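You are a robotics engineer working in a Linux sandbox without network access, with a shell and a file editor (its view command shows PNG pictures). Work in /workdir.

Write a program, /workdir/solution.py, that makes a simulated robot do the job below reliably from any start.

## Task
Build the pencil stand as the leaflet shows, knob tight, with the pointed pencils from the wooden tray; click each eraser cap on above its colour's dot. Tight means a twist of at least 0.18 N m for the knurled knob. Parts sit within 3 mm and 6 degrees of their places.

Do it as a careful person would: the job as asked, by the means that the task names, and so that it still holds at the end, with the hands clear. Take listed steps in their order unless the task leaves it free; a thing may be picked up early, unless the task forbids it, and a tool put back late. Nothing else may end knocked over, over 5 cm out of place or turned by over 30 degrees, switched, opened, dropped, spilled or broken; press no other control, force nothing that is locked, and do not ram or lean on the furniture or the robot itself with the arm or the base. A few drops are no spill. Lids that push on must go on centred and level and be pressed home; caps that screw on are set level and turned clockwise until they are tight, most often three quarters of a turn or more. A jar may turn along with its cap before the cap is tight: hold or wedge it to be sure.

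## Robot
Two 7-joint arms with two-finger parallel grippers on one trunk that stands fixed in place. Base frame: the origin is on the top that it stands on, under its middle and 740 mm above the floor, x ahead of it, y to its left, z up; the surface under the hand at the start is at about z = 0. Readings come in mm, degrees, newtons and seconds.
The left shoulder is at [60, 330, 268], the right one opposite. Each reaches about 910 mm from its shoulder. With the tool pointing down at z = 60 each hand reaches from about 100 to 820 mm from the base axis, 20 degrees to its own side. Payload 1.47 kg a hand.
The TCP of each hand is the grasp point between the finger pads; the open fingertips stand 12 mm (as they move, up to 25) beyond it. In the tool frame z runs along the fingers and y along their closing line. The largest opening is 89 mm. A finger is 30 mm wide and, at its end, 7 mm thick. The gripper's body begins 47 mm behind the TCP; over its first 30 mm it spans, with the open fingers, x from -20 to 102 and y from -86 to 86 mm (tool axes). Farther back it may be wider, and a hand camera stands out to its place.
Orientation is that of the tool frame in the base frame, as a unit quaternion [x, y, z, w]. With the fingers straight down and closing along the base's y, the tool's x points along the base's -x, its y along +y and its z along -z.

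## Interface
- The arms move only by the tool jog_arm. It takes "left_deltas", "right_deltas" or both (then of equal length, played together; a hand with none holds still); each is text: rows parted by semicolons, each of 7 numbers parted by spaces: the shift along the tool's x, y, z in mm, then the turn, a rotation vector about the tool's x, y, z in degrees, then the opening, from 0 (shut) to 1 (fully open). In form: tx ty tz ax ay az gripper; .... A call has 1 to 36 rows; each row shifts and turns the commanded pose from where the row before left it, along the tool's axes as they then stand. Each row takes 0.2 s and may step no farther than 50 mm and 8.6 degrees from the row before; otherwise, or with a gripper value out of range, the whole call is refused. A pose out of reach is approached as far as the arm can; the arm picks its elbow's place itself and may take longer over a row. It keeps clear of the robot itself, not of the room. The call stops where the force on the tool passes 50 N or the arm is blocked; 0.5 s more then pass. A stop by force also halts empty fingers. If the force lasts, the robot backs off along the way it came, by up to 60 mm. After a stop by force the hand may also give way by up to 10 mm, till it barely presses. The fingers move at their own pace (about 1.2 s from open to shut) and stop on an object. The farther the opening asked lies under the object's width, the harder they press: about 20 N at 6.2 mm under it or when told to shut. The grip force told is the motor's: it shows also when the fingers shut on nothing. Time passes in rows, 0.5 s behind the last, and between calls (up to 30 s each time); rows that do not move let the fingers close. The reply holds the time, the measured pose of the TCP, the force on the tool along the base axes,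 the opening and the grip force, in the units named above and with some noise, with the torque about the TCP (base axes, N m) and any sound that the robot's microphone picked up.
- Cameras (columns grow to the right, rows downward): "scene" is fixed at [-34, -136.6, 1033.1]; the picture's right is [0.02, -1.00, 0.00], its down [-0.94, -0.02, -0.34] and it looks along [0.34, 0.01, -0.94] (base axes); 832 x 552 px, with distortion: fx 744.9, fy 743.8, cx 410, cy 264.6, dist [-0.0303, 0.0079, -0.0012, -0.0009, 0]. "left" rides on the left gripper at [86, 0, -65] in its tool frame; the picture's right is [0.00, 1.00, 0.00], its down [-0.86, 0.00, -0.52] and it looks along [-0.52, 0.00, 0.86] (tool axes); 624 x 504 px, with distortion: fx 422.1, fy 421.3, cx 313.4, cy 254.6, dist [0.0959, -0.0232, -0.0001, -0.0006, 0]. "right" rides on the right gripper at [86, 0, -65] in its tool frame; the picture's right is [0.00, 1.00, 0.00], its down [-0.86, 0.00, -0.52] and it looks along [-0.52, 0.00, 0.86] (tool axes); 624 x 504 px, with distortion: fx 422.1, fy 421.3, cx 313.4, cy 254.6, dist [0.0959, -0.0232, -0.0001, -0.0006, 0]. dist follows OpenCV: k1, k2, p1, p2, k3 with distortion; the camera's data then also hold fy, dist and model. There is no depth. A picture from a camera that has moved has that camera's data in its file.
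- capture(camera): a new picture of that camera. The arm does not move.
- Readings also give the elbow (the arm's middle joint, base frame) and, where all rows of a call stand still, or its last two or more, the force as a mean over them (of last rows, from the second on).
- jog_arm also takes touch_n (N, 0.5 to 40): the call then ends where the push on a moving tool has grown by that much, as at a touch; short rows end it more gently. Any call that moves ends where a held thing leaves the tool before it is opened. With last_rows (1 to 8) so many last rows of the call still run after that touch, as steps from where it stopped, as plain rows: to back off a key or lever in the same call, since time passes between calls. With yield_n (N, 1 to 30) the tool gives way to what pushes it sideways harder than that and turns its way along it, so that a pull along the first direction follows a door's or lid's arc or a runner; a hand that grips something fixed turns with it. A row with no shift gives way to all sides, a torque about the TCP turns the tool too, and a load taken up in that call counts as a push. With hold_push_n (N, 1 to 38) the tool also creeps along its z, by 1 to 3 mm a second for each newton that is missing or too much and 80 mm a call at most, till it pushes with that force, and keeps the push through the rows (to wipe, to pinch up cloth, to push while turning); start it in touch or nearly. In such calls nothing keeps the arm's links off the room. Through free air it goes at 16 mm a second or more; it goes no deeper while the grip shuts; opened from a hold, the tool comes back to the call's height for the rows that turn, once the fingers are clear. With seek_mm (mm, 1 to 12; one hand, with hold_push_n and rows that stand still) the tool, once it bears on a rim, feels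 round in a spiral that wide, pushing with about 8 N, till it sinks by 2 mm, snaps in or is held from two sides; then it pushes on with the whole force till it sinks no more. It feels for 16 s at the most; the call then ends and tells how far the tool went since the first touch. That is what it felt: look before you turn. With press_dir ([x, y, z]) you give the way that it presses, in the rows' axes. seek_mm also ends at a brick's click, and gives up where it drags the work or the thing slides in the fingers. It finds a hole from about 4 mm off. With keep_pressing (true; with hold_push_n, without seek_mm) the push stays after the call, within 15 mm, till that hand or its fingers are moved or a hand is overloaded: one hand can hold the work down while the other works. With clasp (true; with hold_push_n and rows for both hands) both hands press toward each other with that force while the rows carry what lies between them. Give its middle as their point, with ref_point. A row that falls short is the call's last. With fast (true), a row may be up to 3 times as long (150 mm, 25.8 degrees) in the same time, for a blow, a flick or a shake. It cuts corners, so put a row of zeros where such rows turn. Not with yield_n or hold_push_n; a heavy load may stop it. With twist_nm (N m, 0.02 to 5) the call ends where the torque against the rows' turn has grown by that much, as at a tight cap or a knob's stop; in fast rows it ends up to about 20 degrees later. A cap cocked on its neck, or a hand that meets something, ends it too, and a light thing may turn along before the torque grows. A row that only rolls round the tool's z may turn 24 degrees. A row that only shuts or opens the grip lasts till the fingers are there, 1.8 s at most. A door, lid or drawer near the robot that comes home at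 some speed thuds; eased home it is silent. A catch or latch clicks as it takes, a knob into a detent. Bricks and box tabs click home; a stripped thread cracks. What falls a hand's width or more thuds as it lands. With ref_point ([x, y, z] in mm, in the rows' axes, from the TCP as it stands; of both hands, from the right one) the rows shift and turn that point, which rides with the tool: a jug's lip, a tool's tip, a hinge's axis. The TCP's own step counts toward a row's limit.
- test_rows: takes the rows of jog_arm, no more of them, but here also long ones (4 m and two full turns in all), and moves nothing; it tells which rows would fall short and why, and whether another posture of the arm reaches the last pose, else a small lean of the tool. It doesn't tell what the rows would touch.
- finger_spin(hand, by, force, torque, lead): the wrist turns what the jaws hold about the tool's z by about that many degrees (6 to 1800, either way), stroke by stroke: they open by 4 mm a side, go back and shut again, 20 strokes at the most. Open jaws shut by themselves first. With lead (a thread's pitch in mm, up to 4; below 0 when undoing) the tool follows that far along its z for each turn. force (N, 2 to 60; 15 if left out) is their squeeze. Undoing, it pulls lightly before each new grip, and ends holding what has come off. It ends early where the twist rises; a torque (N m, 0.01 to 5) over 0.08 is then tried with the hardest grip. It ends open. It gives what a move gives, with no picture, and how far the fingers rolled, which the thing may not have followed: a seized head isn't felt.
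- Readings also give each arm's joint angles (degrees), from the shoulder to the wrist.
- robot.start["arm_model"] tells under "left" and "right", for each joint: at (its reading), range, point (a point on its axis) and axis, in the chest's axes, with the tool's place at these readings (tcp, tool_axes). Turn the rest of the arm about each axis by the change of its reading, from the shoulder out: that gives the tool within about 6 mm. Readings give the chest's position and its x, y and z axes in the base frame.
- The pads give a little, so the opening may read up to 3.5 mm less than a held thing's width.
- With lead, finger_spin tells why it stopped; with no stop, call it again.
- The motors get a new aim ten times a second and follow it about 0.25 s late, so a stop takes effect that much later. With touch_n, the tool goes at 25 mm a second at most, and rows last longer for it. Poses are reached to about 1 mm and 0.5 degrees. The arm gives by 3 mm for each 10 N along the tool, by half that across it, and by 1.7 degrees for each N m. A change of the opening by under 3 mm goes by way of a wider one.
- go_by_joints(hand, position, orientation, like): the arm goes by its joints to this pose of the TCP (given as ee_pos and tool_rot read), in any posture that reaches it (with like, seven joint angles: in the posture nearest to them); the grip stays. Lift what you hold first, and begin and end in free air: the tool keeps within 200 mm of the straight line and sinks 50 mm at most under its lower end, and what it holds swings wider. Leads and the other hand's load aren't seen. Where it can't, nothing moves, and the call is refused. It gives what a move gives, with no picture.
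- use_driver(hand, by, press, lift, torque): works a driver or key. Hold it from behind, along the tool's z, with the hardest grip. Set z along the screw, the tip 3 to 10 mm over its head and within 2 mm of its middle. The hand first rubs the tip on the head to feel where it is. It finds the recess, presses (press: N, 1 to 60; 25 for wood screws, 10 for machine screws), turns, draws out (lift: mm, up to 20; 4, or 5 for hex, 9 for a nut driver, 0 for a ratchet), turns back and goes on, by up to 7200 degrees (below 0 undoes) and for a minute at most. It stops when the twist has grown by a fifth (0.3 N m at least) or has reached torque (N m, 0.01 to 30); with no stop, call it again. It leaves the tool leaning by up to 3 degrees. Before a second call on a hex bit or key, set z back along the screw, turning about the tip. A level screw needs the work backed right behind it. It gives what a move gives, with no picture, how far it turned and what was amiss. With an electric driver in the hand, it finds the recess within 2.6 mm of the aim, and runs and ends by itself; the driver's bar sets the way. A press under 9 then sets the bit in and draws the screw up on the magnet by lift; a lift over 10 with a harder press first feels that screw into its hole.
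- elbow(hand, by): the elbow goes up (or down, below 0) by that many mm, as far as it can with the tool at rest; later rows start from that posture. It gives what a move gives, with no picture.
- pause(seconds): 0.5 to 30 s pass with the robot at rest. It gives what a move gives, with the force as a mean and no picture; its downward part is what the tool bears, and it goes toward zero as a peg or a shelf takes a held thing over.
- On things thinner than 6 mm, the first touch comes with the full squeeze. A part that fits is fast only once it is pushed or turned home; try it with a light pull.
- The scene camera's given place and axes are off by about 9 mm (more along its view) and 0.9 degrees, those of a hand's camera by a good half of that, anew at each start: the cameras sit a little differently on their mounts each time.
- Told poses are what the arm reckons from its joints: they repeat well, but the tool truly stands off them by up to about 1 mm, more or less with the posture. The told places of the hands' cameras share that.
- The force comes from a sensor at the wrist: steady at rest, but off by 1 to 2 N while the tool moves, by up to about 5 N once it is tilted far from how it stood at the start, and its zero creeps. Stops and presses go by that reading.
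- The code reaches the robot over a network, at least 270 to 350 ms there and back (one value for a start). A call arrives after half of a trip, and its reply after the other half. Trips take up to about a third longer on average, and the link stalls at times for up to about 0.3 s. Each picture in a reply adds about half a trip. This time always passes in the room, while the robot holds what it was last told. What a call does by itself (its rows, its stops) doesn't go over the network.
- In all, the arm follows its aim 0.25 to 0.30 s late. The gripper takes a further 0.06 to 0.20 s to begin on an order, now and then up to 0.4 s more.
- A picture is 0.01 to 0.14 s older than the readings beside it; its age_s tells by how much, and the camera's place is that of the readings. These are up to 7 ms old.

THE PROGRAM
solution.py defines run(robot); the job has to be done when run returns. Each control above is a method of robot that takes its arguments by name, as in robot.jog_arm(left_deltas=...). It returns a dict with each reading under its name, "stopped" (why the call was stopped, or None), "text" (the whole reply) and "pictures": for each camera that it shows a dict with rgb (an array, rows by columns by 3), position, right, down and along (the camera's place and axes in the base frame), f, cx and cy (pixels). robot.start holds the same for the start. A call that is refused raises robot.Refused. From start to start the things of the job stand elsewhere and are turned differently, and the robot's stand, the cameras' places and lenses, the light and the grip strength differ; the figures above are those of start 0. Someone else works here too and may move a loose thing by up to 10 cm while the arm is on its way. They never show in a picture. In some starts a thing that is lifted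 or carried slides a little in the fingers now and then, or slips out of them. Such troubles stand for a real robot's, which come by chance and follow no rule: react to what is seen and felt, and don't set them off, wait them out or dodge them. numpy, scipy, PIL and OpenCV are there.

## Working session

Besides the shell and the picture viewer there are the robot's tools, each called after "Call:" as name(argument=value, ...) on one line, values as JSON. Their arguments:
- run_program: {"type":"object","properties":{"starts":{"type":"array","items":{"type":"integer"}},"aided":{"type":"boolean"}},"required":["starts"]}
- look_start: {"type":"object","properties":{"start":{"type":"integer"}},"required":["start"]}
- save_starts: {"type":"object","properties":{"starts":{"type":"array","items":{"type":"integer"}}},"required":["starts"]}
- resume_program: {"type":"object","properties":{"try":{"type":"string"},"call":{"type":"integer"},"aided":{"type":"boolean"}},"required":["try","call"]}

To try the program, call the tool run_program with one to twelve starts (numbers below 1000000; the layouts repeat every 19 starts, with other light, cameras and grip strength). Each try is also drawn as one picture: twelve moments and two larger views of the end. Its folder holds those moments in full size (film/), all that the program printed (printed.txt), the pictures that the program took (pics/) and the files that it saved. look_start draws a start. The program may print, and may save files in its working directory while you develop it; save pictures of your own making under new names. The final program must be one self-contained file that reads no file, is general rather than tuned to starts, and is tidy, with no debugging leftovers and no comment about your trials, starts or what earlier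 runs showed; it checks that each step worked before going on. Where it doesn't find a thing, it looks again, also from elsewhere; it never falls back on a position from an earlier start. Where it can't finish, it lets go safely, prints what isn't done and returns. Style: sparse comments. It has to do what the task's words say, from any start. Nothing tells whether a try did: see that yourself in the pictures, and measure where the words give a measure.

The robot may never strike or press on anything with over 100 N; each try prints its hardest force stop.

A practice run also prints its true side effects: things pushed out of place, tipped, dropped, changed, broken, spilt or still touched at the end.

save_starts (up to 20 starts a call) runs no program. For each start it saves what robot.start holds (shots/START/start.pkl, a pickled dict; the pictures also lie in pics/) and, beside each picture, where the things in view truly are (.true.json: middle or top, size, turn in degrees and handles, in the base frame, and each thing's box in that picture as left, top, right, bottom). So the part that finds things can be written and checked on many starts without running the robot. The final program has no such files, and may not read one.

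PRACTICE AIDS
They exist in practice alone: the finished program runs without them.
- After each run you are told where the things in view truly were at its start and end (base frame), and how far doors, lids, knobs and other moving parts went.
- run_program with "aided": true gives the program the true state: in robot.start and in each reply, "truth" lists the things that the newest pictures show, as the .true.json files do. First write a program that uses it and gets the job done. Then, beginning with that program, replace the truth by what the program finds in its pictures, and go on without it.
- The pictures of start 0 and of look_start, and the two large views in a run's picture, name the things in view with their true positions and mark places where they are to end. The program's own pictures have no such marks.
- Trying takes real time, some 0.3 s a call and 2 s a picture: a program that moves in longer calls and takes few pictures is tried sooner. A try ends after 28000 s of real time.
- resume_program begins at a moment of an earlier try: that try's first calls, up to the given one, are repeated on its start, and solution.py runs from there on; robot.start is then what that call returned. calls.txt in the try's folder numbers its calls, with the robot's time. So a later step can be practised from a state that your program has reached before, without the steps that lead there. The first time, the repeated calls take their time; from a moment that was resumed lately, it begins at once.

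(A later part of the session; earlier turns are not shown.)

```bash
cd /workdir; cat src/g_cell.py
```

```text
# ---------------------------------------------------------------- the work cell

class Cell:
    """Both hands, the room and what the cameras have shown of it."""

    def __init__(self, robot):
        self.robot, self.room = robot, Room()
        self.left, self.right = Hand(robot, "left", self.room), Hand(robot, "right", self.room)
        self.left.other, self.right.other = self.right, self.left
        self.hands = [self.left, self.right]
        self.room.put("mast", (5, 0), 75, 140)
        self.room.put("pole", (-30, 0), 45, 1100)
        self.room.put_box("scene camera", Pose(robot.start["pictures"]["scene"]["position"]), vec(20, 20, 20))
        self.room.put_box("unseen", Pose((400, 0, 0)), vec(600, 2000, 125))
        self.room.put_box("leaflet", Pose((900, 0, 0)), vec(330, 2000, 270))
        self.room.put_box("right leaflet", Pose((800, -920, 0)), vec(350, 500, 270))
        for hand in self.hands:
            self.room.put(hand.side, hand.chain.shoulder, 62, 330)
            hand.parking = self.parking_for(hand)
        self.spots = grid(np.arange(0, 771, 35), np.arange(-805, 850, 35), 13).T
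        self.seen = np.zeros(len(self.spots))
        self.views, self.visited = [], set()
        self.base = self.bearings = self.board = self.tray = self.notch = None
        self.places, self.traces, self.stale, self.refuted, self.taken = {}, {}, {}, [], []

    def parking_for(self, hand):
        """A posture with the arm swung outward as far as the room allows."""
        best = -np.inf, None
        for azimuth, radius in grid((100, 80, 60, 40), (400, 480, 330)).T:
            outward = np.sign(hand.chain.shoulder[1]) * np.linspace(30, azimuth, 20)
            q, _ = hand.chain.solve(Pose(at_height(hand.chain.shoulder, 400) + radius * towards(outward), tool_axes(outward)))
            clear = self.room.distance(np.concatenate(hand.chain.bodies(q, FULL_GAP), 1), [hand.side, "leaflet"]).min()
            best = max(best, (min(clear, 40) + azimuth / 3, q[-1]), key=lambda entry: entry[0])
        return best[1]

    def use(self, hand):
        """Gets the other hand out of the way, unless it holds a part."""
        if not hand.other.holding:
            self.park(hand.other)
        return hand

    def nearest(self, p):
        return min(self.hands, key=lambda hand: abs(np.linalg.norm((hand.chain.shoulder - p)[:2]) - 250))

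    def base_for(self, hand):
        return hand.base or self.base

    def park(self, hand):
        if not hand.parked:
            hand.go(hand.chain.pose(hand.parking)[0], hand.parking)
            hand.parked = True

    def covered(self, tools, spots, margin=0):
        """Which spots each of the tool poses would show, with the line of sight that far from tall things."""
        eyes = tools.p + tools.axes @ CAMERA_PLACE
        local = (spots - eyes[:, None]) @ (tools.axes @ CAMERA_AXES)
        across, down = np.abs(local[..., 0] / local[..., 2]), local[..., 1] / local[..., 2]
        shown = (local[..., 2] > 0) & (np.abs(down) < 0.52) & (across < np.where(down < 0.17, 0.65, 0.3))
        shown &= np.linalg.norm(local, axis=2) < 600
        screens = [(Pose((x, y, 0)), vec(radius + 8, radius + 8, top + 15))
                   for name, (x, y, radius, top) in self.room.cylinders.items() if name in ("left", "right", "mast", "discs")]
        for pose, half in screens + [self.room.boxes["leaflet"]] * (self.base is not None):
            shown &= ~crosses_box(pose.inverse()(eyes)[:, None], pose.inverse()(spots), np.zeros(3), half + margin)
        return shown

    def survey(self, wanted, times=1, most=8, least=1, until=None):
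        """Takes pictures from above till the wanted spots have been seen so many times."""
        azimuth, radius, turn, lean = grid(np.arange(-90, 120, 18), (300, 400, 480), (0, -90, 90, -150, 150), (10, 31, 48))
        options = {}
        for hand in self.hands:
            outward = azimuth * np.sign(hand.chain.shoulder[1])
            tools = Pose(at_height(hand.chain.shoulder, 345) + radius[:, None] * towards(outward), tool_axes(outward + turn, lean))
            q, ease, clear = hand.postures(tools, gap=FULL_GAP)
            options[hand] = tools, q, self.covered(tools, self.spots) & ((ease > 5) & (clear > 22))[:, None]
        for _ in range(most):
            need = wanted * (self.seen < times)
            gains = {hand: (shown @ need.astype(float)) * (1 - np.abs(q - hand.q).max(1) / 900) * (0.6 if hand.parked else 1)
                     for hand, (_, q, shown) in options.items()}
            for hand, k in self.visited:
                gains[hand][k] = 0
            hand = max(self.hands, key=lambda hand: gains[hand].max())
            k = gains[hand].argmax()
            if gains[hand][k] < least:
                break
            tool, q, shown = (value[k] for value in options[hand])
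            self.visited.add((hand, k))
            try:
                self.use(hand).go(tool, q)
            except Blocked:
                continue
            hand.set_fingers(FULL_GAP)
            self.views.append(hand.look())
            self.seen += shown
            if until and until(self.views[-1]):
                return True
        return False

    def viewpoint(self, hand, target, distance, pitch, heading=None, unlike=(), period=360):
        """A reachable, clear pose from which the hand's camera sees the target, near to the wishes."""
        headings, pitches, distances = grid(np.arange(0, 360, 15), pitch + vec(0, -14, 14), distance * vec(1, 1.3))
        tools = viewpoints(target, distances, headings, pitches)
        q, ease, clear = hand.postures(tools, load=hand.load())
        cost = np.abs(q - hand.q).max(1) / 6 if heading is None else np.abs(wrap(headings - heading)) / 2
        cost += np.abs(pitches - pitch) + 100 * (distances / distance - 1) - np.minimum(ease, 15) - np.minimum(clear, 25)
        for tool in unlike:
            cost += np.maximum(70 - np.abs(wrap(headings - bearing(tool.axes[:, 1]) - 90, period)), 0)
        cost += hand.dislike(tools) * 2
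        cost += sum(75 * ~self.covered(tools, target[None], margin)[:, 0] for margin in (0, 4, 14))
        cost[(ease < 0) | (clear < 8)] = np.inf
        k = cost.argmin()
        if not np.isfinite(cost[k]):
            raise Blocked(f"the {hand.side} camera can't be aimed at {np.round(target)}")
        return tools[k], q[k]

    def look_at(self, hand, target, distance, pitch, **wishes):
        for _ in range(3):
            with suppress(Blocked):
                self.use(hand).go(*self.viewpoint(hand, target, distance, pitch, **wishes))
                return hand.look()
        raise Blocked(f"the {hand.side} camera doesn't get to see {np.round(target)}")

    def find_stand(self):
        def shows_base(view):
            self.base, self.bearings = find_base(view) or (None, None)
            return self.base

        middle = (np.abs(self.spots[:, 0] - 300) < 160) & (np.abs(self.spots[:, 1]) < 450)
        searches = (middle, 1), (middle, 2), (np.ones(len(middle), bool), 3)
        if not any(self.survey(wanted, times, until=shows_base) for wanted, times in searches):
            raise Trouble("the base wasn't found")

    def spots_near(self, p, radius):
        return np.linalg.norm((self.spots - p)[:, :2], axis=1) < radius

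    def kit_spots(self, beyond=0):
        """Where to look first for the parts, or in a margin beyond that."""
        aside = self.spots[:, 1] - self.base.p[1]
        behind = (self.spots[:, 0] > self.base.p[0] + 290) & (np.abs(aside + 30) < 170)
        tray = (aside < -230) & (np.abs(self.spots[:, 0] - 300) > 190 + beyond)
        near = self.spots[:, 0] < self.base.p[0] + min(400 + beyond, 460)
        return (aside > -440 - beyond) & (aside < 480 + beyond) & near & ~behind & ~tray

    def put_leaflet(self, name, foot, margin):
        slope = foot * Pose((0, 0, 0), turned(vec(0, -LEAFLET_SLOPE, 0)))
        half = vec(LEAFLET_HEIGHT / 2, LEAFLET_WIDTH / 2, 90)
        self.room.put_box(name, slope * Pose(half * (1, 0, -1)), half + margin)

    def fence(self):
        """Keeps the arms out of the workplaces on both sides of the stand and off the wall behind it."""
        self.room.put_box("left bench", Pose(self.base.p + vec(130, 960, 0)), vec(300, 400, 130))
        self.room.put_box("right bench", Pose(self.base.p + vec(70, -1090, 0)), vec(360, 400, 190))
        self.put_leaflet("left leaflet", Pose(self.base.p + vec(200, 780, 0)), 30)
        self.put_leaflet("right leaflet", Pose(self.base.p + vec(45, -950, 0)), 30)
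        self.room.put_box("wall", Pose((self.base.p[0] + 668, 0, 0)), vec(200, 2000, 2000))

    def furnish(self):
        """Puts the leaflet and the stand into the room."""
        leaflet = find_leaflet(self.views, self.base)
        if leaflet:
            self.put_leaflet("leaflet", leaflet, 4 if self.left.base or self.right.base else 12)
            self.room.put_box("unseen", Pose((400, 0, 0)), vec(600, 2000, 42))
        self.room.put("base", self.base.p, 77, BASE_TOP)
        self.room.put("post", self.base.p, 12, STUD_TOP)

    def calibrate(self, hand):
        """Finds how the hand's camera sits on its mount, from the base's dots seen from all round."""
        outward, views, dots = bearing(self.base.p - hand.chain.shoulder), [], []
        for turn, pitch, distance in ((-140, 31, 235), (-70, 3, 250), (0, 50, 240), (70, 24, 300), (140, 38, 235)):
            with suppress(Blocked):
                views.append(self.look_at(hand, self.base.p + 15 * UP, distance, pitch, heading=outward + turn))
        for view in views:
            for colour, angle in self.bearings.items():
                place = self.base(DOT_CIRCLE * towards(angle) + BASE_TOP * UP)
                dots += [(view, angle, view.project(p)) for p in view.blobs(view.mask(colour), BASE_TOP, 110, 300)
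                         if np.linalg.norm(p - place) < 35]
        self.views += views
        if len(dots) < 12:
            return

        def placed(x):
            hand.mount = x[:7].copy()
            return self.base.nudged(vec(x[7], x[8], -self.base.p[2], 0, 0, x[9]))

        def residuals(x):
            base = placed(x)
            misses = [view.project(base(DOT_CIRCLE * towards(angle) + BASE_TOP * UP)) - pixel for view, angle, pixel in dots]
            return np.r_[np.concatenate(misses), x[:7] / MOUNT_SPREAD]

        rough = placed(least_squares(residuals, np.zeros(10), loss="soft_l1").x)
        base, support = fit(views, DOTS, rough, (10, 10, 0, 0, 0, 3), mount=True)
        note("calibrated", hand.side, hand.mount, base.p, base.yaw, support)
        if support > 0.4:
            self.base = hand.base = base

    def explore(self):
        self.find_stand()
        self.fence()
        for least in (12, 8):
            self.survey(self.kit_spots(), most=4, least=least)
            self.furnish()
        for hand in sorted(self.hands, key=lambda hand: hand.parked):
            self.calibrate(hand)
        self.furnish()
        self.spot_board(self.views)
        self.find_tray()
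        self.traces = {kind: self.places[kind].p for kind in PARTS if self.spot(kind, 0.45)}

    def spot_board(self, views):
        self.board = find_board(views) or self.board
        if self.board:
            self.room.put_box("board", self.board.raised(5), BOARD_HALF)
            for k in range(6):
                self.room.put(f"peg {k}", self.board(vec(38 * (k - 2.5), 0, 0)), 2.8, 18)

    def spot_tray(self, view):
        """Finds the tray by the row of pencils in it."""
        pencils = [pose for pose, _ in find_pencils(view)] if view.mask("yellow").sum() > 1500 else []
        rows = [[other for other in pencils if other.axes[:, 2] @ pose.axes[:, 2] > 0.99] for pose in pencils]
        row = max(rows, key=len, default=[])
        if len(row) < 3:
            return False
        middle = np.median([PENCIL.middle(pose) for pose in row], 0)
        middle = Pose.upright(at_height(middle, 0), bearing(np.median([pose.axes[:, 2] for pose in row], 0)))
        near = [view for view in self.views if view.shows(middle(block(60, 60, 0, 35))).all()][-3:] or [view]
        score, pose = search(near, TRAY, [middle * Pose((0, y, 0)) for y in np.arange(-96, 97, 16)], 8)[0]
        note("tray", len(row), len(near), score, pose.p, pose.yaw)
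        if score > 0.3:
            self.tray = fit(near, TRAY, pose, (3, 3, 0, 0, 0, 2))[0]
            self.room.put_box("tray", self.tray.raised(TRAY_TOP / 2), TRAY_HALF)
            self.room.put_box("pencils", self.tray.raised(TRAY_TOP), vec(97, 117, 4))
        return score > 0.3

    def find_tray(self):
        beside = self.spots_near(self.base.p + vec(-30, -260, 0), 190)
        if not (any(self.spot_tray(view) for view in self.views[::-1]) or self.survey(beside, np.inf, 5, until=self.spot_tray)
                or self.survey(self.kit_spots(120), 3, 16, until=self.spot_tray)):
            raise Trouble("the tray wasn't found")
        with suppress(Blocked):
            self.views.append(self.look_at(self.nearest(self.tray.p), self.tray.p + TRAY_TOP * UP, 370, 14))
            self.spot_tray(self.views[-1])

    def levels(self, p):
        """The heights on which a small part near p may rest."""
        levels = [0.0]
        if self.board and (np.abs(self.board.inverse()(p)) < BOARD_HALF + 10)[:2].all():
            levels.append(10.0)
        if np.linalg.norm((p - self.base.p)[:2]) < 85:
            levels.append(BASE_TOP)
        return levels

    def put(self, kind, pose):
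        self.places[kind] = pose
        if kind.radius > 50:
            self.room.put(kind.name, pose.p, kind.radius, pose.p[2] + 14)
            self.room.put(kind.name + " hub", pose.p, 17, pose.p[2] + kind.height)
        elif kind is SIGN or pose.tilt > 20:
            self.room.put_box(kind.name, pose * Pose(UP * kind.height / 2), np.ptp(kind.shape.vertices, axis=0) / 2)
        else:
            self.room.put(kind.name, pose.p, kind.radius, pose.p[2] + kind.height)

    def remove(self, kind):
        self.places.pop(kind, None)
        self.room.drop(kind.name)
        self.room.drop(kind.name + " hub")

    def recognise(self, views, kind, p, radius, fallen, doubt=0.0):
        """As match, but none where the other brass part fits better by more than the doubt."""
        score, pose = match(views, kind, p, radius, self.levels(p) if kind.radius < 50 else [0.0], fallen)
        rival = {SPACER: KNOB, KNOB: SPACER}.get(kind)
        if rival and score > 0.3:
            lead = max(match(views, rival, p, radius, self.levels(p), way)[0] for way in {False, fallen}) - score
            if lead > 0:
                return (score - 0.2, pose) if lead < doubt else (0.0, None)
        return score, pose

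    def doubts(self, kind, p):
        """The pictures after which the part was given up at p."""
        return [view for part, place, view in self.refuted if part is kind and np.linalg.norm((p - place)[:2]) < 20]

    def may_lie(self, kind, p):
        """Whether a patch of the part's colour at p may be the part."""
        if kind in CAPS and np.linalg.norm((p - self.base(DOT_CIRCLE * towards(self.bearings[kind.tone])))[:2]) < 12:
            return False
        free = ["unseen", "base", "discs", "board", "left bench", "right bench", *[f"peg {k}" for k in range(6)]]
        free += [part.name + end for part in PARTS for end in ("", " hub")]
        return (len(self.doubts(kind, p)) < 2 and p[0] > -40 and abs(p[1] - self.base.p[1]) < 620
                and self.room.distance(np.r_[p, 0][None], free) > -4)

    def spot(self, kind, least, newest=None):
        """Looks for the part in the pictures that still hold for it."""
        views, spots = self.views[self.stale.get(kind, 0):], []
        if kind is PENCIL:
            return self.spot_pencil([newest] if newest else views[::-1])
        for p in [p for view in ([newest] if newest else views) for p in patches(view)[kind]]:
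            if all(np.linalg.norm(p - known) > 9 for known in spots) and self.may_lie(kind, p):
                spots.append(p)
        best = 0.0, None
        for fallen in (False, True):
            for p in spots if best[0] < 0.65 else ():
                near = best_views([view for view in views if view not in self.doubts(kind, p)], kind, p)
                score, pose = self.recognise(near, kind, p, 10, fallen, 0.12)
                score *= (0.9 if len(near) < 2 else 1) * (0.7 if p[1] - self.base.p[1] > 470 else 1)
                score *= 1.35 if np.linalg.norm((p - self.traces.get(kind, np.inf))[:2]) < 125 else 1
                best = (score, pose) if score > best[0] else best
        note("spot", kind.name, len(spots), best[0], best[1] and (kind.middle(best[1]), best[1].tilt))
        if best[0] > least:
            self.put(kind, best[1])
        return best[0] > least

    def pointed_pencils(self, view):
        """Those that lie in the tray or on the table."""
        def over_tray(pose):
            return (np.abs(self.tray.inverse()(PENCIL.middle(pose))) < TRAY_HALF)[:2].all()

        return [pose for z in (TRAY_TOP, PENCIL.radius) for pose, pointed in find_pencils(view, z)
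                if pointed and over_tray(pose) == (z == TRAY_TOP)]

    def spot_pencil(self, views):
        for view in views:
            for pose in self.pointed_pencils(view) if view.mask("yellow").sum() > 600 else ():
                if all(np.linalg.norm(PENCIL.middle(pose) - p) > 12 or self.views.index(view) >= when for p, when in self.taken):
                    self.put(PENCIL, pose)
                    return True
        return False

    def lose(self, kind, p):
        """Forgets where the part was, and all pictures of it so far."""
        self.remove(kind)
        self.stale[kind] = len(self.views)
        self.refuted.append((kind, p, self.views[-1]))
        self.seen[:] = 0
        self.visited.clear()

    def locate(self, kind):
        """The part's pose; if that isn't known it is looked for, first near its last place."""
        if kind not in self.places:
            self.spot(kind, 0.45)
        likely = [p for p in (self.tray.p if kind is PENCIL else None, self.traces.get(kind)) if p is not None]
        searches = [(self.spots_near(p, 170), np.inf, 3, 0.55) for p in likely]
        searches += [(self.kit_spots(), 1, 8, 0.55), (self.kit_spots(120), 2, 12, 0.45), (self.kit_spots(250), 4, 16, 0.42)]
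        for wanted, times, most, least in searches:
            if kind not in self.places:
                self.survey(wanted, times, most, until=lambda view: self.spot(kind, least, view)) or self.spot(kind, least - 0.1)
        if kind not in self.places:
            raise Trouble(f"the {kind.name} wasn't found")
        return self.places[kind]
```

```bash
cd /workdir; cat src/h_grip.py
```

```text
# ---------------------------------------------------------------- taking parts

HOVER = 58.0
ANY_LEAN = 0, -20, 20, -35, 35, -50, 50


def grasps(kind, pose, floor, leans, endwise):
    """Tool poses for gripping the part, how wide it is there, and a cost for each pose."""
    low, high = kind.band
    point, rim = pose(UP * (low + high) / 2), 4
    if pose.tilt < 20:
        width, depth = kind.width, (high - low) / 2
        turn, lean, aside, shy = grid(np.arange(0, 360, 180 if kind is SIGN else 15), leans, (0, -7, 7), (0, 0.45))
        heading, cost = pose.yaw + turn, np.abs(lean - leans[0]) / 2
        if kind in CAPS:
            cost += np.abs(wrap(turn - 90, 180)) / 15
    elif kind is PENCIL and point[2] < 20:
        turn, lean, aside, shy, along = grid((0, 180), (0, -12, 12, -23, 23), 0, 0, (0, -42, 42))
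        point, width, depth = kind.middle(pose) + np.outer(along, pose.axes[:, 2]), kind.width, 2.5
        heading, cost = bearing(pose.axes[:, 2]) + turn, np.abs(lean) / 2 + np.abs(along) / 10
    else:
        width, way = 2 * kind.radius, unit(at_height(pose.axes[:, 2], 0))
        if endwise:
            ends = (pose(kind.shape.vertices) - kind.middle(pose)) @ way
            point, width = kind.middle(pose) + way * (ends.min() + ends.max()) / 2, np.ptp(ends)
        depth, rim = min(point[2] - floor - 1.5, 7), 1
        turn, lean, aside, shy = grid((0, 180), (-35, -25, -12, 0, 12, 25, 35, 45, 55), (0, -4, 4, -9, 9, -13, 13), 0)
        heading, cost = bearing(way) + turn + 90 * endwise, 15.0 * (np.abs(aside) > 9)
    sin, cos, depth = np.abs(np.sin(np.radians(lean))), np.cos(np.radians(lean)), depth * (1 - shy)
    inward = np.clip(0.45 * depth / (sin + 1e-6), 4.5, 15) + aside
    beyond = (depth - inward * sin) / cos
    local = np.c_[(inward - 15) * np.where(lean < 0, -1, 1), 0 * lean, fingertip(width) - beyond]
    tools = Pose(point, tool_axes(heading, lean)) * Pose(-local)
    good = (inward > rim) & (beyond > 0.5)
    return tools[good], width, (cost + np.abs(aside) + 25 * shy)[good]


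class Seat:
    """A place on the stand, with the turns that a part may have there; it enters from that far above.

    If square, the tool's axis must be the part's.
    """

    def __init__(self, cell, place, spins, entry, skip=(), costs=0.0, square=False):
        self.cell, self.place, self.spins, self.square = cell, place, np.array(spins, float), square
        self.costs, self.rise = costs + 0 * self.spins, entry + 26
        self.skip, self.floor = ["unseen", "base", "discs", *skip], None

    def poses(self, hand):
        return self.cell.base_for(hand) * Pose.upright(np.tile(self.place, (len(self.spins), 1)), self.spins), self.costs


class Clearing:
    """Free places on the table where a part may rest with these axes, turned any way."""

    square, rise, skip, floor = False, HOVER, ["unseen"], 0.0

    def __init__(self, cell, kind, axes):
        rest = kind.rest(axes)
        x, y, yaw = grid(np.arange(170, 500, 25), cell.base.p[1] + np.arange(-200, 330, 25), np.arange(0, 360, 30))
        poses = Pose.upright(np.c_[x, y, 0 * x], yaw) * rest
        points = poses.p[:, None] + poses.axes[:, None, :, 2] * np.linspace(0, kind.height, 9)[:, None]
        skip = ["unseen", kind.name, kind.name + " hub"]
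        free = cell.room.distance(points @ np.diag((1, 1, 0, 0))[:3], skip, floor=0) - kind.radius
        costs = np.maximum(70 - free, 0) / 2 + np.hypot(x - 330, y) / 25
        best = [k for k in np.argsort(costs)[:96] if free[k] > 3]
        self.goals, self.costs = poses[best], costs[best]

    def poses(self, hand):
        inward = unit(at_height(hand.chain.shoulder, 0) - self.goals.p)
        return self.goals, self.costs - 8 * (self.goals.axes[:, :, 2] * inward).sum(1)


class Notch:
    """The place in the tray from which the last pencil was taken."""

    square, rise, skip, floor = False, HOVER, ["unseen", "pencils", "tray"], 0.0

    def __init__(self, cell):
        self.pencil = cell.notch

    def poses(self, hand):
        if not self.pencil:
            return None, np.zeros(0)
        both = Pose([(0, 0, 0), PENCIL.height * UP], turned([(0, 0, 0), (180, 0, 0)]))
        return self.pencil * both, vec(0, 3)


class Plan:
    """How a hand takes a part, and the seat and the pose in which it is to end."""

    def __init__(self, cost, hand, tool, width, opening, seat, goal):
        self.cost, self.hand, self.tool, self.width, self.opening = cost, hand, tool, width, opening
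        self.seat, self.goal = seat, goal


class Picker(Cell):
    """Finds, takes and puts down parts."""

    def rate(self, hand, tools, rise, **options):
        """A cost for the hand's standing at each pose and that far above it; infinite where it can't."""
        _, first, same = np.unique(np.round(np.c_[tools.p, 50 * tools.axes.reshape(-1, 9)]), axis=0,
                                   return_index=True, return_inverse=True)
        q, ease, clear = hand.postures(tools[first], **options)
        good = (ease > 0) & (clear > 0)
        if good.any():
            above, reached = hand.chain.solve(tools[first][good].raised(rise), q[good])
            ease[good] = np.where(reached, np.minimum(ease[good], hand.chain.ease(above)), -99)
        cost = np.maximum(20 - ease, 0) / 2 + 2 * np.maximum(6 - clear, 0) ** 1.5 + np.maximum(15 - clear, 0) / 3
        cost += np.abs(q[:, 6]) / 60 + np.abs(q[:, 4]) / 15 + hand.dislike(tools[first])
        return np.where((ease > 0) & (clear > 0), cost, np.inf)[same.ravel()]

    def choose(self, kind, pose, seat, hands, endwise=False):
        floor = max((z for z in self.levels(pose.p) if z < kind.middle(pose)[2]), default=0.0)
        tools, width, costs = grasps(kind, pose, floor, kind.leans if isinstance(seat, Seat) else ANY_LEAN, endwise)
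        if not len(costs) or (kind is PENCIL and kind.middle(pose)[2] < 20 and isinstance(seat, Seat)):
            return None
        if seat.square:
            grips = pose.inverse() * tools
            costs[(grips.tilt < 179) | (np.hypot(*grips.p[:, :2].T) > 0.5)] = np.inf
        best, skip = None, [kind.name, kind.name + " hub", "unseen", "pencils"]
        costs += 10 * np.maximum(2 - self.room.distance(carried(hand_spheres(width), tools.p, tools.axes), skip, floor), 0)
        for hand in hands:
            rates = [self.rate(hand, tools, HOVER, gap=width + spare, skip=skip, floor=floor) + extra
                     for spare, extra in ((15, 0), (6, 6))]
            picks = costs + np.min(rates, 0)
            order = [k for k in np.argsort(picks)[:60] if np.isfinite(picks[k])]
            goals, extra = seat.poses(hand)
            if not order or not len(extra):
                continue
            i, j = grid(order, range(len(extra))).astype(int)
            ends = goals[j] * (pose.inverse() * tools[i])
            options = dict(skip=[*seat.skip, kind.name, kind.name + " hub"], floor=seat.floor)
            total = picks[i] + extra[j] + self.rate(hand, ends, seat.rise, gap=width + 8, **options) + 4 * hand.parked
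            k = total.argmin()
            if total[k] < (best.cost if best else np.inf):
                opening = width + (15 if rates[0][i[k]] <= rates[1][i[k]] else 6)
                best = Plan(total[k], hand, tools[i[k]], width, opening, seat, goals[j[k]])
        return best

    def plan(self, kind, pose, seat, hands):
        """A way to the seat, else to a place from which the part may be taken better."""
        plan = self.choose(kind, pose, seat, hands) or self.choose(kind, pose, seat, self.hands)
        if kind is PENCIL:
            plan = plan or self.choose(kind, pose, Notch(self), self.hands)
        else:
            for axes, endwise in ((np.eye(3), False), (pose.axes, False), (pose.axes, True)):
                plan = plan or self.choose(kind, pose, Clearing(self, kind, axes), self.hands, endwise)
        note("plan", plan and (plan.hand.side, type(plan.seat).__name__, round(plan.cost, 1)))
        return plan

    def sight(self, views, kind, near):
        """The part's pose if the pictures show it near the expected one, standing or fallen."""
        middle, fallen = kind.middle(near), near.tilt > 20
        if kind is PENCIL:
            return next((pose for pose in self.pointed_pencils(views[-1]) if np.linalg.norm(kind.middle(pose) - middle) < 14), None)
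        score, pose = self.recognise(views, kind, middle, 14, fallen)
        if score < 0.75 or fallen:
            other = self.recognise(views, kind, middle, 14, not fallen)
            score, pose = other if other[0] > score + 0.12 * (len(views) < 2) else (score, pose)
        note("sight", kind.name, len(views), score, pose and (pose.p, pose.tilt))
        return pose if score > 0.42 else None

    def refine(self, views, kind, pose):
        spin = 8 if kind.period or pose.tilt > 20 else 0
        rise = 0 if kind is PENCIL and pose.p[2] < 20 else 0.4 * len(views) ** 2
        pose, support = fit(views, kind.shape, pose, (3, 3, rise, 0, 0, spin), reaches=(6, 3, 2))
        note("refined", kind.name, kind.middle(pose), pose.yaw, pose.tilt, support); truth("", kind, pose)
        return pose if support > 0.3 else None

    def inspect(self, kind, pose, plan):
        """Looks at the part closely, from another side than that of the planned grip; if need be, from a second one."""
        middle = kind.middle(pose)
        tools = [view.tool for view in self.doubts(kind, middle)] + ([plan.tool] if plan else [])
        hand = plan.hand if plan else self.nearest(middle)
        distance, period = (260, 180) if kind is PENCIL else (170 + 1.5 * kind.radius, 360)
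        self.use(hand).set_fingers(FULL_GAP)
        for pitch in (14, 20) if kind is PENCIL else (42, 28):
            self.views.append(self.look_at(hand, middle, distance, pitch, unlike=tools, period=period))
            seen = self.sight(self.views[-1:], kind, pose)
            if seen:
                self.traces[kind] = kind.middle(seen)
                return self.refine(self.views[-1:], kind, seen) or seen
            if not self.views[-1].at(self.views[-1].mask(kind.tone), kind.shape.cover(self.views[-1], pose, 0)).any():
                break
            tools.append(self.views[-1].tool)
        return None

    def approach(self, kind, seat):
        """Brings a hand over the part, looking at it from two sides; gives the plan and the part's pose."""
        for _ in range(8):
            pose = self.locate(kind)
            seen = self.inspect(kind, pose, self.choose(kind, pose, seat, self.hands))
            if seen:
                self.put(kind, seen)
                plan = self.plan(kind, seen, seat, [self.views[-1].hand])
                if not plan:
                    self.spot_board([self.look_at(self.views[-1].hand, seen.p, 380, 14)])
                    raise Trouble(f"no hand can take the {kind.name}")
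                self.use(plan.hand).set_fingers(plan.opening)
                plan.hand.go(plan.tool.raised(HOVER))
                self.views.append(plan.hand.look())
                again = kind.falls and self.sight(self.views[-2:], kind, seen)
                if again and abs(again.tilt - seen.tilt) > 20:
                    self.put(kind, again)
                    continue
                exact = self.refine(self.views[-2:], kind, seen)
                if exact and np.linalg.norm(exact.p - seen.p) < 5:
                    self.put(kind, exact)
                    plan.tool = exact * seen.inverse() * plan.tool
                    return plan, exact
            self.lose(kind, kind.middle(pose))
            self.stale[kind] -= 1
        raise Trouble(f"the {kind.name} wasn't found again")

    def grip(self, plan, kind, pose):
        """Goes down from above the part and closes on it; tells whether the hand holds it."""
        hand = plan.hand
        clear = max(kind.height if pose.tilt < 20 else 0, 12) + 4
        flat = kind is PENCIL and pose.p[2] < 20
        arrived = hand.slide(plan.tool.raised(clear)) and hand.slide(plan.tool.raised(-4 * flat), step=3, touch_n=5 - 2 * flat)
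        if arrived or (flat and np.linalg.norm(hand.now.p - plan.tool.p) < 3):
            hand.set_fingers(0)
            note("gripped", hand.gap, plan.width, hand.now.p - plan.tool.p)
            if -min(4, plan.width / 2) < hand.gap - plan.width < 2:
                hand.holding, hand.grip_gap, hand.lay = kind, hand.gap, pose.axes
                hand.held = Pose((hand.now.inverse() * pose).p * (1, 0, 1), (plan.tool.inverse() * pose).axes)
                self.remove(kind)
                if kind is PENCIL:
                    self.taken.append((kind.middle(pose), len(self.views)))
                    if not flat and abs(pose.axes[:, 2] @ self.tray.axes[:, 1]) < 0.02:
                        self.notch = pose
                return True
            hand.set_fingers(plan.opening)
        hand.setbacks.append(plan.tool)
        hand.slide(plan.tool.raised(HOVER))
        return False

    def steady(self, view):
        """Whether the picture shows the held part where it was in the fingers."""
        hand, kind = view.hand, view.hand.holding
        if kind is PENCIL:
            truth("held", kind, hand.part(), hand)
            return True
        part, vertices = hand.part(), kind.shape.vertices
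        pose, support = fit([view], kind.shape, part, (3, 1, 3, 1, 4, 1 if kind.period else 0),
                            reaches=(10, 5, 2.5, 2), frame=hand.now.axes)
        shifts = np.linalg.norm(view.project(pose(vertices)) - view.project(part(vertices)), axis=1)
        shift = np.mean(shifts / [view.scale(p) for p in part(vertices)])
        note("in hand", (hand.now.inverse() * pose).p - hand.held.p, "shift", shift, "support", support, hand.gap)
        truth("held", kind, hand.part(), hand)
        return shift < 2 and support > 0.3

    def take(self, kind, seat):
        """Takes the part in a grip that suits the seat, and gives the plan for that."""
        for _ in range(7):
            try:
                plan, pose = self.approach(kind, seat)
            except Blocked:
                continue
            if self.grip(plan, kind, pose):
                plan.hand.slide(plan.tool.raised(HOVER))
                if self.steady(plan.hand.look()) and plan.seat is seat:
                    return plan
                self.put_down(plan.hand, None if plan.seat is seat else plan.goal)
        raise Trouble(f"the {kind.name} couldn't be gripped")

    def free_place(self, hand):
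        """A pose in which the hand can set down what it holds."""
        for place in [Notch(self)] * (hand.holding is PENCIL) + [Clearing(self, hand.holding, hand.lay)]:
            goals, costs = place.poses(hand)
            if len(costs):
                costs = costs + self.rate(hand, goals * hand.held.inverse(), HOVER, gap=hand.gap + 8, skip=place.skip, floor=-2)
            if np.isfinite(costs).any():
                return goals[costs.argmin()]
        raise Trouble(f"there is no room to put the {hand.holding.name} down")

    def put_down(self, hand, goal=None):
        """Sets the held part down, at a free place unless one is given."""
        kind = hand.holding
        for _ in range(4):
            goal = goal or self.free_place(hand)
            tool = goal * hand.held.inverse()
            note("PUT DOWN", kind.middle(goal), goal.tilt)
            try:
                hand.go(tool.raised(HOVER))
            except Blocked:
                goal = None
                continue
            hand.slide(tool.raised(-1 if kind is PENCIL else -3), step=3, touch_n=3)
            self.release(hand, HOVER)
            self.stale[kind] = len(self.views)
            self.put(kind, goal)
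            return
        raise Trouble(f"there is no way to put the {kind.name} down")

    def release(self, hand, rise):
        hand.holding = None
        hand.set_fingers(hand.gap + 8)
        hand.slide(hand.aim.raised(rise))
```

```bash
cd /workdir; cat src/j_job.py; cat dev/rec.py dev/full.py
```

```text
# ---------------------------------------------------------------- the job

PECKS = np.vstack([np.zeros(3), ring(1.3, 0, count=6)[[0, 3, 1, 4, 2, 5]], ring(2.4, 0, count=9, first=20)])
GUIDE_TOP, PENCIL_FOOT, CAP_DEPTH = 80.0, 17.5, 11.6
TIGHT = 0.27


class Builder(Picker):
    """The leaflet's steps."""

    def __init__(self, robot):
        super().__init__(robot)
        self.guide = None

    def mount(self, kind, seat, insert):
        """Takes the part to its seat and inserts it, till a picture shows it there."""
        for failures in range(6):
            plan = None
            try:
                plan = self.take(kind, seat)
                hand = plan.hand
                with suppress(Blocked):
                    for _ in range(1 if kind is PENCIL else 2):
                        hand.go((plan.goal * hand.held.inverse()).raised(seat.rise))
                        view, hand.snapped = hand.look(), False
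                        if not self.steady(view) or insert(plan, view):
                            break
                        hand.slide((plan.goal * hand.held.inverse()).raised(seat.rise))
                if hand.holding:
                    if failures:
                        hand.setbacks.append(plan.goal * hand.held.inverse())
                    self.put_down(hand)
                    continue
            except Dropped:
                hand = next(hand for hand in self.hands if hand.holding)
                hand.holding = None
                note("DROPPED", hand.now.p, hand.part().p)
                hand.set_fingers(hand.grip_gap + 8)
                hand.slide(hand.aim.raised(30))
            last = kind.middle(hand.part())
            if plan and np.linalg.norm((last - plan.goal.p)[:2]) < 30 and self.confirm(hand, kind, plan.goal):
                return
            self.lose(kind, last)
            self.traces[kind] = last
        raise Trouble(f"the {kind.name} doesn't go on")

    def lower(self, hand, goal, entry, home, force):
        """Lowers the held part till it snaps in or touches less than home above its goal; off a rim it tries beside."""
        tool = goal * hand.held.inverse()
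        hand.slide(tool.raised(entry + 4))
        tool.p += at_height(goal.p - hand.part().p, 0)
        height = entry + 1
        for attempt, offset in enumerate(PECKS):
            aside = Pose(tool.p + offset, tool.axes)
            hand.slide(aside.raised(height + 3))
            untouched = hand.slide(aside.raised(-5), step=3 if height > 20 else 2, touch_n=force)
            height = hand.part().p[2] - goal.p[2]
            if home < height < entry - 20:
                hand.press(8, 6.0)
                height = hand.part().p[2] - goal.p[2]
            note("lowered", offset, hand.part().p - goal.p, untouched, hand.snapped)
            if hand.snapped or height < home + min(0.4 * attempt, 1.2):
                return hand.snapped or not untouched
            hand.slide(hand.aim.raised(3))
        return False

    def feed(self, hand, goal):
        """Feeds the held pencil through the guide disc and tells whether it ends at the depth of its socket.

        It may hang askew, so the hole is also felt for on both sides; circling with the point in the hole centres it.
        """
        def sink(aside):
            untouched = hand.slide(Pose(tool.p + aside - 8 * UP, tool.axes), step=3, touch_n=2.5)
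            note("sunk", aside, hand.part().p - goal.p, untouched)
            return np.nan if untouched else hand.part().p[2] - goal.p[2]

        tool, entry = goal * hand.held.inverse(), GUIDE_TOP - PENCIL_FOOT
        hand.slide(tool.raised(entry + 8))
        tool.p += at_height(goal.p - hand.part().p, 0)
        across = tool.axes[:, 1]
        for sway in np.outer((0, 6, -6, 12, -12), np.cross(UP, across)):
            hand.slide(Pose(tool.p + sway, tool.axes).raised(entry + 8))
            height = sink(sway)
            if not height > entry - 4:
                break
            hand.slide(hand.aim.raised(8))
        for aside in np.outer((0, 0, 1.6, -1.6, 0, 0.8, -0.8), across):
            if not 9 < height < entry - 12:
                break
            hand.slide(Pose(tool.p + aside, tool.axes).raised(height + 1.8))
            hand.circle(5)
            height = sink(aside)
        return -2.8 < height <= 9

    def find_top(self, view, foot):
        """The middle of the eraser's top, if the picture shows that of a pencil standing at foot."""
        for score, pose in search([view], ERASER, [Pose(foot + UP * PENCIL.height)], 8):
            pose, support = fit([view], ERASER, pose, (1.5, 1.5, 0, 0, 0, 0), reaches=(3, 2))
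            hue, saturation, _ = (np.median(view.at(layer, ERASER.cover(view, pose, 0.7))) for layer in view.hsv())
            note("top", score, support, pose.p - foot, hue, saturation); truth("", PENCIL, Pose((pose.p + foot) / 2 - 95 * UP))
            if score > 0.3 and support > 0.55 and 10 < hue < 25 and 0.25 < saturation < 0.85:
                return pose.p
        return None

    def shows_seated(self, view, kind, goal):
        if kind is PENCIL:
            return self.find_top(view, goal.p) is not None
        play, sway = (2.5, 5) if kind in CAPS else (0.7, 0)
        for _, near in search([view], kind.shape, [goal], sway):
            pose, support = fit([view], kind.shape, near, (play, play, 2, 0, 0, 3 if kind.period else 0), reaches=(6, 3, 2))
            colour = colouring([view], kind, pose)
            note("check", kind.name, pose.p - goal.p, wrap(pose.yaw - goal.yaw), "support", support, "colour", colour); truth("placed", kind, goal)
            return support > 0.35 and colour > 0.25 and abs(pose.p[2] - goal.p[2]) < 3
        return False

    def confirm(self, hand, kind, goal):
        """Whether the part is seen in its place, from where the hand is or else from two other sides."""
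        views = [hand.look()]
        while not self.shows_seated(views[-1], kind, goal):
            if len(views) == 3:
                return False
            views.append(self.look_at(hand, goal(UP * kind.height), 190, 45, unlike=[view.tool for view in views]))
        return True

    def stack(self, kind, z):
        def insert(plan, _):
            if not self.lower(plan.hand, plan.goal, STUD_TOP - z, 7, 5):
                return False
            self.release(plan.hand, STUD_TOP + 15 - z)
            return True

        self.mount(kind, Seat(self, z * UP, np.arange(0, 360, kind.period or 15), STUD_TOP - z, ["post"]), insert)
        if kind.radius > 50:
            self.room.put("discs", self.base.p, 57, z + 14)
        self.room.put("post", self.base.p, 16, STUD_TOP)

    def screw_knob(self):
        def insert(plan, _):
            hand = plan.hand
            if not self.lower(hand, plan.goal, 10, 9.2, 5):
                return False
            hand.holding = None
            for _ in range(5):
                hand.read(self.robot.finger_spin(hand=hand.side, by=1440, force=15, torque=TIGHT, lead=1.25))
                hand.aim, hand.opening = hand.now, hand.gap
                tight = "twist" in hand.stopped
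                if tight:
                    break
                # The fingers must stay above the collar, or they drag the guide disc round with it.
                hand.slide(Pose(at_height(hand.aim.p, plan.goal.p[2] + 7.5 + fingertip(KNOB.width)), hand.aim.axes))
            hand.slide(hand.aim.raised(45))
            if not tight:
                raise Trouble("the knob doesn't get tight")
            return True

        self.mount(KNOB, Seat(self, 114 * UP, np.arange(0, 360, 15), 10, ["post"], square=True), insert)
        self.room.put("post", self.base.p, 16, 130)
        self.room.put("pin", self.base.p, 4, 139)

    def measure_guide(self):
        """The stand may have turned along with the knob, so what follows goes by the guide disc's holes."""
        hand, views = self.right, []
        for _ in range(2):
            views.append(self.look_at(hand, self.base.p + GUIDE_TOP * UP, 250, 25, unlike=[view.tool for view in views]))
        turns = [self.base_for(hand) * Pose.upright(68 * UP, yaw) for yaw in range(-28, 30, 2)]
        for _, near in search(views, GUIDE.shape, turns, 8)[:1]:
            pose, support = fit(views, GUIDE.shape, near, (1.5, 1.5, 0.7, 0, 0, 3), reaches=(6, 3, 2))
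            self.guide = self.base_for(hand).inverse() * pose
            note("guide", self.guide.p, self.guide.yaw, support); truth("", GUIDE, pose)
            if support > 0.3:
                return
        raise Trouble("the guide disc's holes aren't seen")

    def socket(self, colour):
        """Where the point of the pencil at that colour's dot belongs, in the frame of the stand's base."""
        return at_height(self.guide(HOLE_CIRCLE * towards(self.bearings[colour])), PENCIL_FOOT)

    def push_sign(self):
        def insert(plan, _):
            if not self.lower(plan.hand, plan.goal, 9, 4, 6):
                return False
            plan.hand.press(8)
            self.release(plan.hand, 50)
            return True

        self.mount(SIGN, Seat(self, at_height(self.guide.p, 130), self.guide.yaw + vec(0, 180), 9, ["post", "pin"]), insert)
        self.room.put_box("pin", self.base * self.guide.raised(17), vec(19, 3, 85))

    def stand_pencil(self):
        def insert(plan, _):
            if not self.feed(plan.hand, plan.goal):
                return False
            self.release(plan.hand, 35)
            return True

        empty = [colour for colour in COLOURS if f"{colour} pencil" not in self.room.cylinders]
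        colour = max(empty, key=lambda colour: np.linalg.norm(self.base(self.socket(colour)) - self.right.chain.shoulder))
        self.mount(PENCIL, Seat(self, self.socket(colour), np.arange(0, 360, 15), GUIDE_TOP - PENCIL_FOOT), insert)
        self.room.put(f"{colour} pencil", self.base(self.socket(colour)), 8, PENCIL_FOOT + PENCIL.height + 2)

    def check_pencil(self, colour):
        """Stands a pencil at the dot again if none is seen there and a loose one is found."""
        hand = min(self.hands, key=lambda hand: hand.parked)
        foot = self.base_for(hand)(self.socket(colour))
        try:
            if self.confirm(hand, PENCIL, Pose(foot)):
                return
            self.lose(PENCIL, foot)
            self.traces[PENCIL] = foot
            self.locate(PENCIL)
        except Trouble:
            return
        self.room.drop(f"{colour} pencil")
        self.stand_pencil()

    def click_cap(self, kind):
        def insert(plan, view):
            hand = plan.hand
            foot, hover = self.base_for(hand)(self.socket(kind.tone)), hand.aim
            top = self.find_top(view, foot)
            for rise in (15, -12):
                if top is None:
                    hand.slide(hover.raised(rise))
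                    top = self.find_top(hand.look(), foot)
            if top is not None:
                plan.goal = Pose(top - CAP_DEPTH * UP, plan.goal.axes)
            if not self.lower(hand, plan.goal, CAP_DEPTH, 4, 6):
                return False
            if not hand.snapped:
                hand.press(11)
            self.release(hand, 45)
            return True

        self.check_pencil(kind.tone)
        place, spins = self.socket(kind.tone) + UP * (PENCIL.height - CAP_DEPTH), np.arange(0, 360, 15)
        self.mount(kind, Seat(self, place, spins, CAP_DEPTH, [f"{kind.tone} pencil"], 12.0 * (spins % 180 != 0)), insert)
        self.room.put(f"{kind.tone} pencil", self.base(place), 11, place[2] + kind.height + 2)

    def steps(self):
        """Each step's name, with the function and the arguments that do it."""
        stacked = (SOCKET, BASE_TOP), (SPACER, 42.0), (GUIDE, 68.0), (COLLAR, 94.0)
        return [("finding the kit", self.explore),
                *[(kind.name, self.stack, kind, z) for kind, z in stacked],
                ("knob", self.screw_knob), ("finding the holes", self.measure_guide), ("sign", self.push_sign),
                *[(f"pencil {number}", self.stand_pencil) for number in range(1, 7)],
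                *[(kind.name, self.click_cap, kind) for kind in CAPS]]

    def attempt(self, step, *arguments):
        try:
            step(*arguments)
        except (Trouble, self.robot.Refused) as trouble:
            print(f"Trouble: {trouble}.")
            self.withdraw()
            return False
        return True

    def build(self):
        """Gives the names of the steps that fail twice or can't follow; the caps don't depend on each other."""
        undone, stuck = [], False
        for name, step, *arguments in self.steps():
            if stuck or not any(self.attempt(step, *arguments) for _ in range(2)):
                undone.append(name)
                stuck = stuck or step != self.click_cap
        return undone

    def withdraw(self):
        """Sets down what is still held and takes the hands away."""
        for hand in self.hands:
            with suppress(Trouble):
                if hand.holding:
                    self.put_down(hand)
            with suppress(Trouble):
                if hand.holding:
                    hand.slide(hand.aim.raised(-hand.now.p[2]), step=4, touch_n=3)
                    self.release(hand, HOVER)
            hand.holding = None
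        for hand in self.hands:
            with suppress(Trouble):
                self.park(hand)


def run(robot):
    job = Builder(robot)
    undone = job.build()
    job.withdraw()
    print(f"Not done: {', '.join(undone)}." if undone else "The pencil stand is built.")

import pickle, traceback, time, os
COUNT=[0]; TAG=['']; LOG=open('log.txt','w'); CALLS=[0]; LAST={}
np.set_printoptions(precision=2,suppress=True,linewidth=200,legacy='1.25')
def log(*a): print(*a,file=LOG,flush=True)
def _caller():
    return [f.name for f in traceback.extract_stack()[:-2] if f.filename.endswith('solution.py') and f.name not in ('run','_look','call','jog','reach','_run') and f.name[0]!='<']
def _look(h):
    h.read(h.robot.pause(seconds=0.5))
    r=h.robot.capture(camera=h.side)
    COUNT[0]+=1
    tag=TAG[0] or (_caller() or ['x'])[-1]
    held=getattr(h,'held',None)
    pickle.dump(dict(pic=r['pictures'][h.side],side=h.side,tcp=h.now.p,tool=h.now.axes,gap=h.gap,q=h.q,mount=h.mount,truth=r.get('truth'),call=CALLS[0],new=1,held=held and (held.p,held.axes)),open('v_%03d_%s.pkl'%(COUNT[0],tag),'wb'))
    log('   view',COUNT[0],tag,'call',CALLS[0]); LAST['truth']=r.get('truth')
    v=View(r['pictures'][h.side],h); v.number=COUNT[0]
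    return v
Hand.look=_look
class Done(BaseException): pass
class Logged:
    def __init__(s,r,replay=None,upto=10**9):
        s._r=r; s.tape=None; s.upto=upto; s.out=open('rec.pkl','wb')
        s.Refused=r.Refused if r else type('Refused',(Exception,),{})
        if replay: s.tape=open(replay+'/rec.pkl','rb'); s.start=pickle.load(s.tape)
        else: s.start=r.start
        pickle.dump(s.start,s.out)
    def __getattr__(s,name):
        def call(**k):
            side=k.get('hand') or k.get('camera') or ('left' if 'left_deltas' in k else 'right' if 'right_deltas' in k else LAST.get('side','left')); LAST['side']=side
            short={a:(np.round(v,1).tolist() if isinstance(v,list) else v if not a.endswith('deltas') else '%dx[%s]'%(v.count(';')+1,' '.join('%g'%round(float(x),2) for x in v.split(';')[0].split()))) for a,v in k.items() if a not in('hand','orientation')}
            if s.tape and CALLS[0]<s.upto:
                try: n,r=pickle.load(s.tape)
                except EOFError: raise Done()
                if n!=name: log('REPLAY MISMATCH',CALLS[0],n,name); print('REPLAY MISMATCH',CALLS[0],n,name); raise Done()
            elif s._r is None: raise Done()
            else:
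                try: r=getattr(s._r,name)(**k)
                except s.Refused as e: r=str(e)
            pickle.dump((name,r),s.out); s.out.flush()
            if isinstance(r,str): log('REFUSED',name,side,short,r); raise s.Refused(r)
            CALLS[0]+=1
            if name not in ('capture','test_rows','pause'):
                extra=(r.get('stopped') or '').replace('the force on the tool changed by as much as was asked','TOUCH').split('; the commanded pose')[0]
                for l in r['text'].split('\n'):
                    if not l.startswith(('time_s','left_','right_','chest','stopped')) and 'joints allow' not in l: extra+=' | '+l
                log(CALLS[0],'%.0fs'%r['time_s'],'/'.join(_caller()[-2:]),side[0],*([short['position'],np.round(short.get('like',[])).astype(int).tolist()] if name=='go_by_joints' else [(name if name!='jog_arm' else '')+str(short).replace("'",'').replace('left_deltas: ','').replace('right_deltas: ','')]),'->',np.round(r[side+'_ee_pos'],1).tolist(),'F',r[side+'_wrist_force'],'Tz',r[side+'_wrist_torque'][2],'gap',r[side+'_finger_gap'],extra)
            return r
        return call
def note(*a): log('  #',*[round(float(v),2) if isinstance(v,(float,np.floating)) else v for v in a])
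class _P(pickle.Pickler):
    def persistent_id(s,o):
        if isinstance(o,Logged): return ('robot',)
        if isinstance(o,Kind): return ('kind',o.name)
        if isinstance(o,type) and globals().get(o.__name__) is o: return ('class',o.__name__)
def checkpoint(job,name):
    job.calls=CALLS[0]
    with open('cp_%s.pkl'%name,'wb') as f: _P(f).dump(job)
    log('CHECKPOINT',name,CALLS[0])
def restore(robot,path):
    class U(pickle.Unpickler):
        def persistent_load(s,i):
            return robot if i[0]=='robot' else globals()[i[1]] if i[0]=='class' else [k for k in PARTS+[PENCIL] if k.name==i[1]][0]
    job=U(open(path,'rb')).load()
    for h in job.hands: h.__dict__.setdefault('trail',[])
    if not hasattr(job,'traces'): job.traces={k:p.p for k,p in job.places.items()}; job.spots=grid(np.arange(0, 771, 35), np.arange(-805, 850, 35), 13).T; job.seen=np.zeros(len(job.spots)); job.room.put_box('wall', Pose((job.base.p[0] + 668, 0, 0)), vec(200, 2000, 2000))
    CALLS[0]=getattr(job,'calls',280); return job
def truth(tag,kind,pose,hand=None):
    word={'knob':'knob','sign':'sign','pencil':'pointed'}.get(kind.name,'cap' if kind in CAPS else kind.name)
    c=[t for t in LAST.get('truth') or [] if word in t['name']]
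    if c:
        m=kind.middle(pose); t=min(c,key=lambda t:np.linalg.norm(t['centre']-m)); d=t['centre']-m
        log('   TRUE',tag,kind.name,t['centre'],'yaw',t['yaw'],'tilt',t['tilt'],'err',np.round(d,1),*(['tool',np.round(d@hand.now.axes,1),'SLIP' if np.linalg.norm(d)>2 else ''] if hand else []))

_attempt=Builder.attempt
def attempt(job,step,*a):
    def logged(*a):
        try: step(*a)
        except Exception: traceback.print_exc(file=LOG); raise
    return _attempt(job,logged,*a)
Builder.attempt=attempt
def run(robot):
    robot=Logged(robot); t0=time.time(); undone=[]
    try:
        job=restore(robot,RESUME) if RESUME else Builder(robot)
        for n,(name,step,*args) in enumerate(job.steps()):
            if n<getattr(job,'done',0): continue
            log('STEP',n,name,'real %.0f cpu %.0f'%(time.time()-t0,time.process_time()))
            if not any(job.attempt(step,*args) for _ in range(2)):
                undone.append(name)
                if step!=job.click_cap: break
            job.done=n+1; checkpoint(job,str(n+1))
            if n+1==STOP: break
        job.withdraw()
        log('FINISHED real %.0f cpu %.0f'%(time.time()-t0,time.process_time()),'UNDONE %s'%undone if undone else ''); print('undone',undone)
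    except Exception:
        traceback.print_exc(file=LOG); print("FAILED", traceback.format_exc().splitlines()[-1])
```

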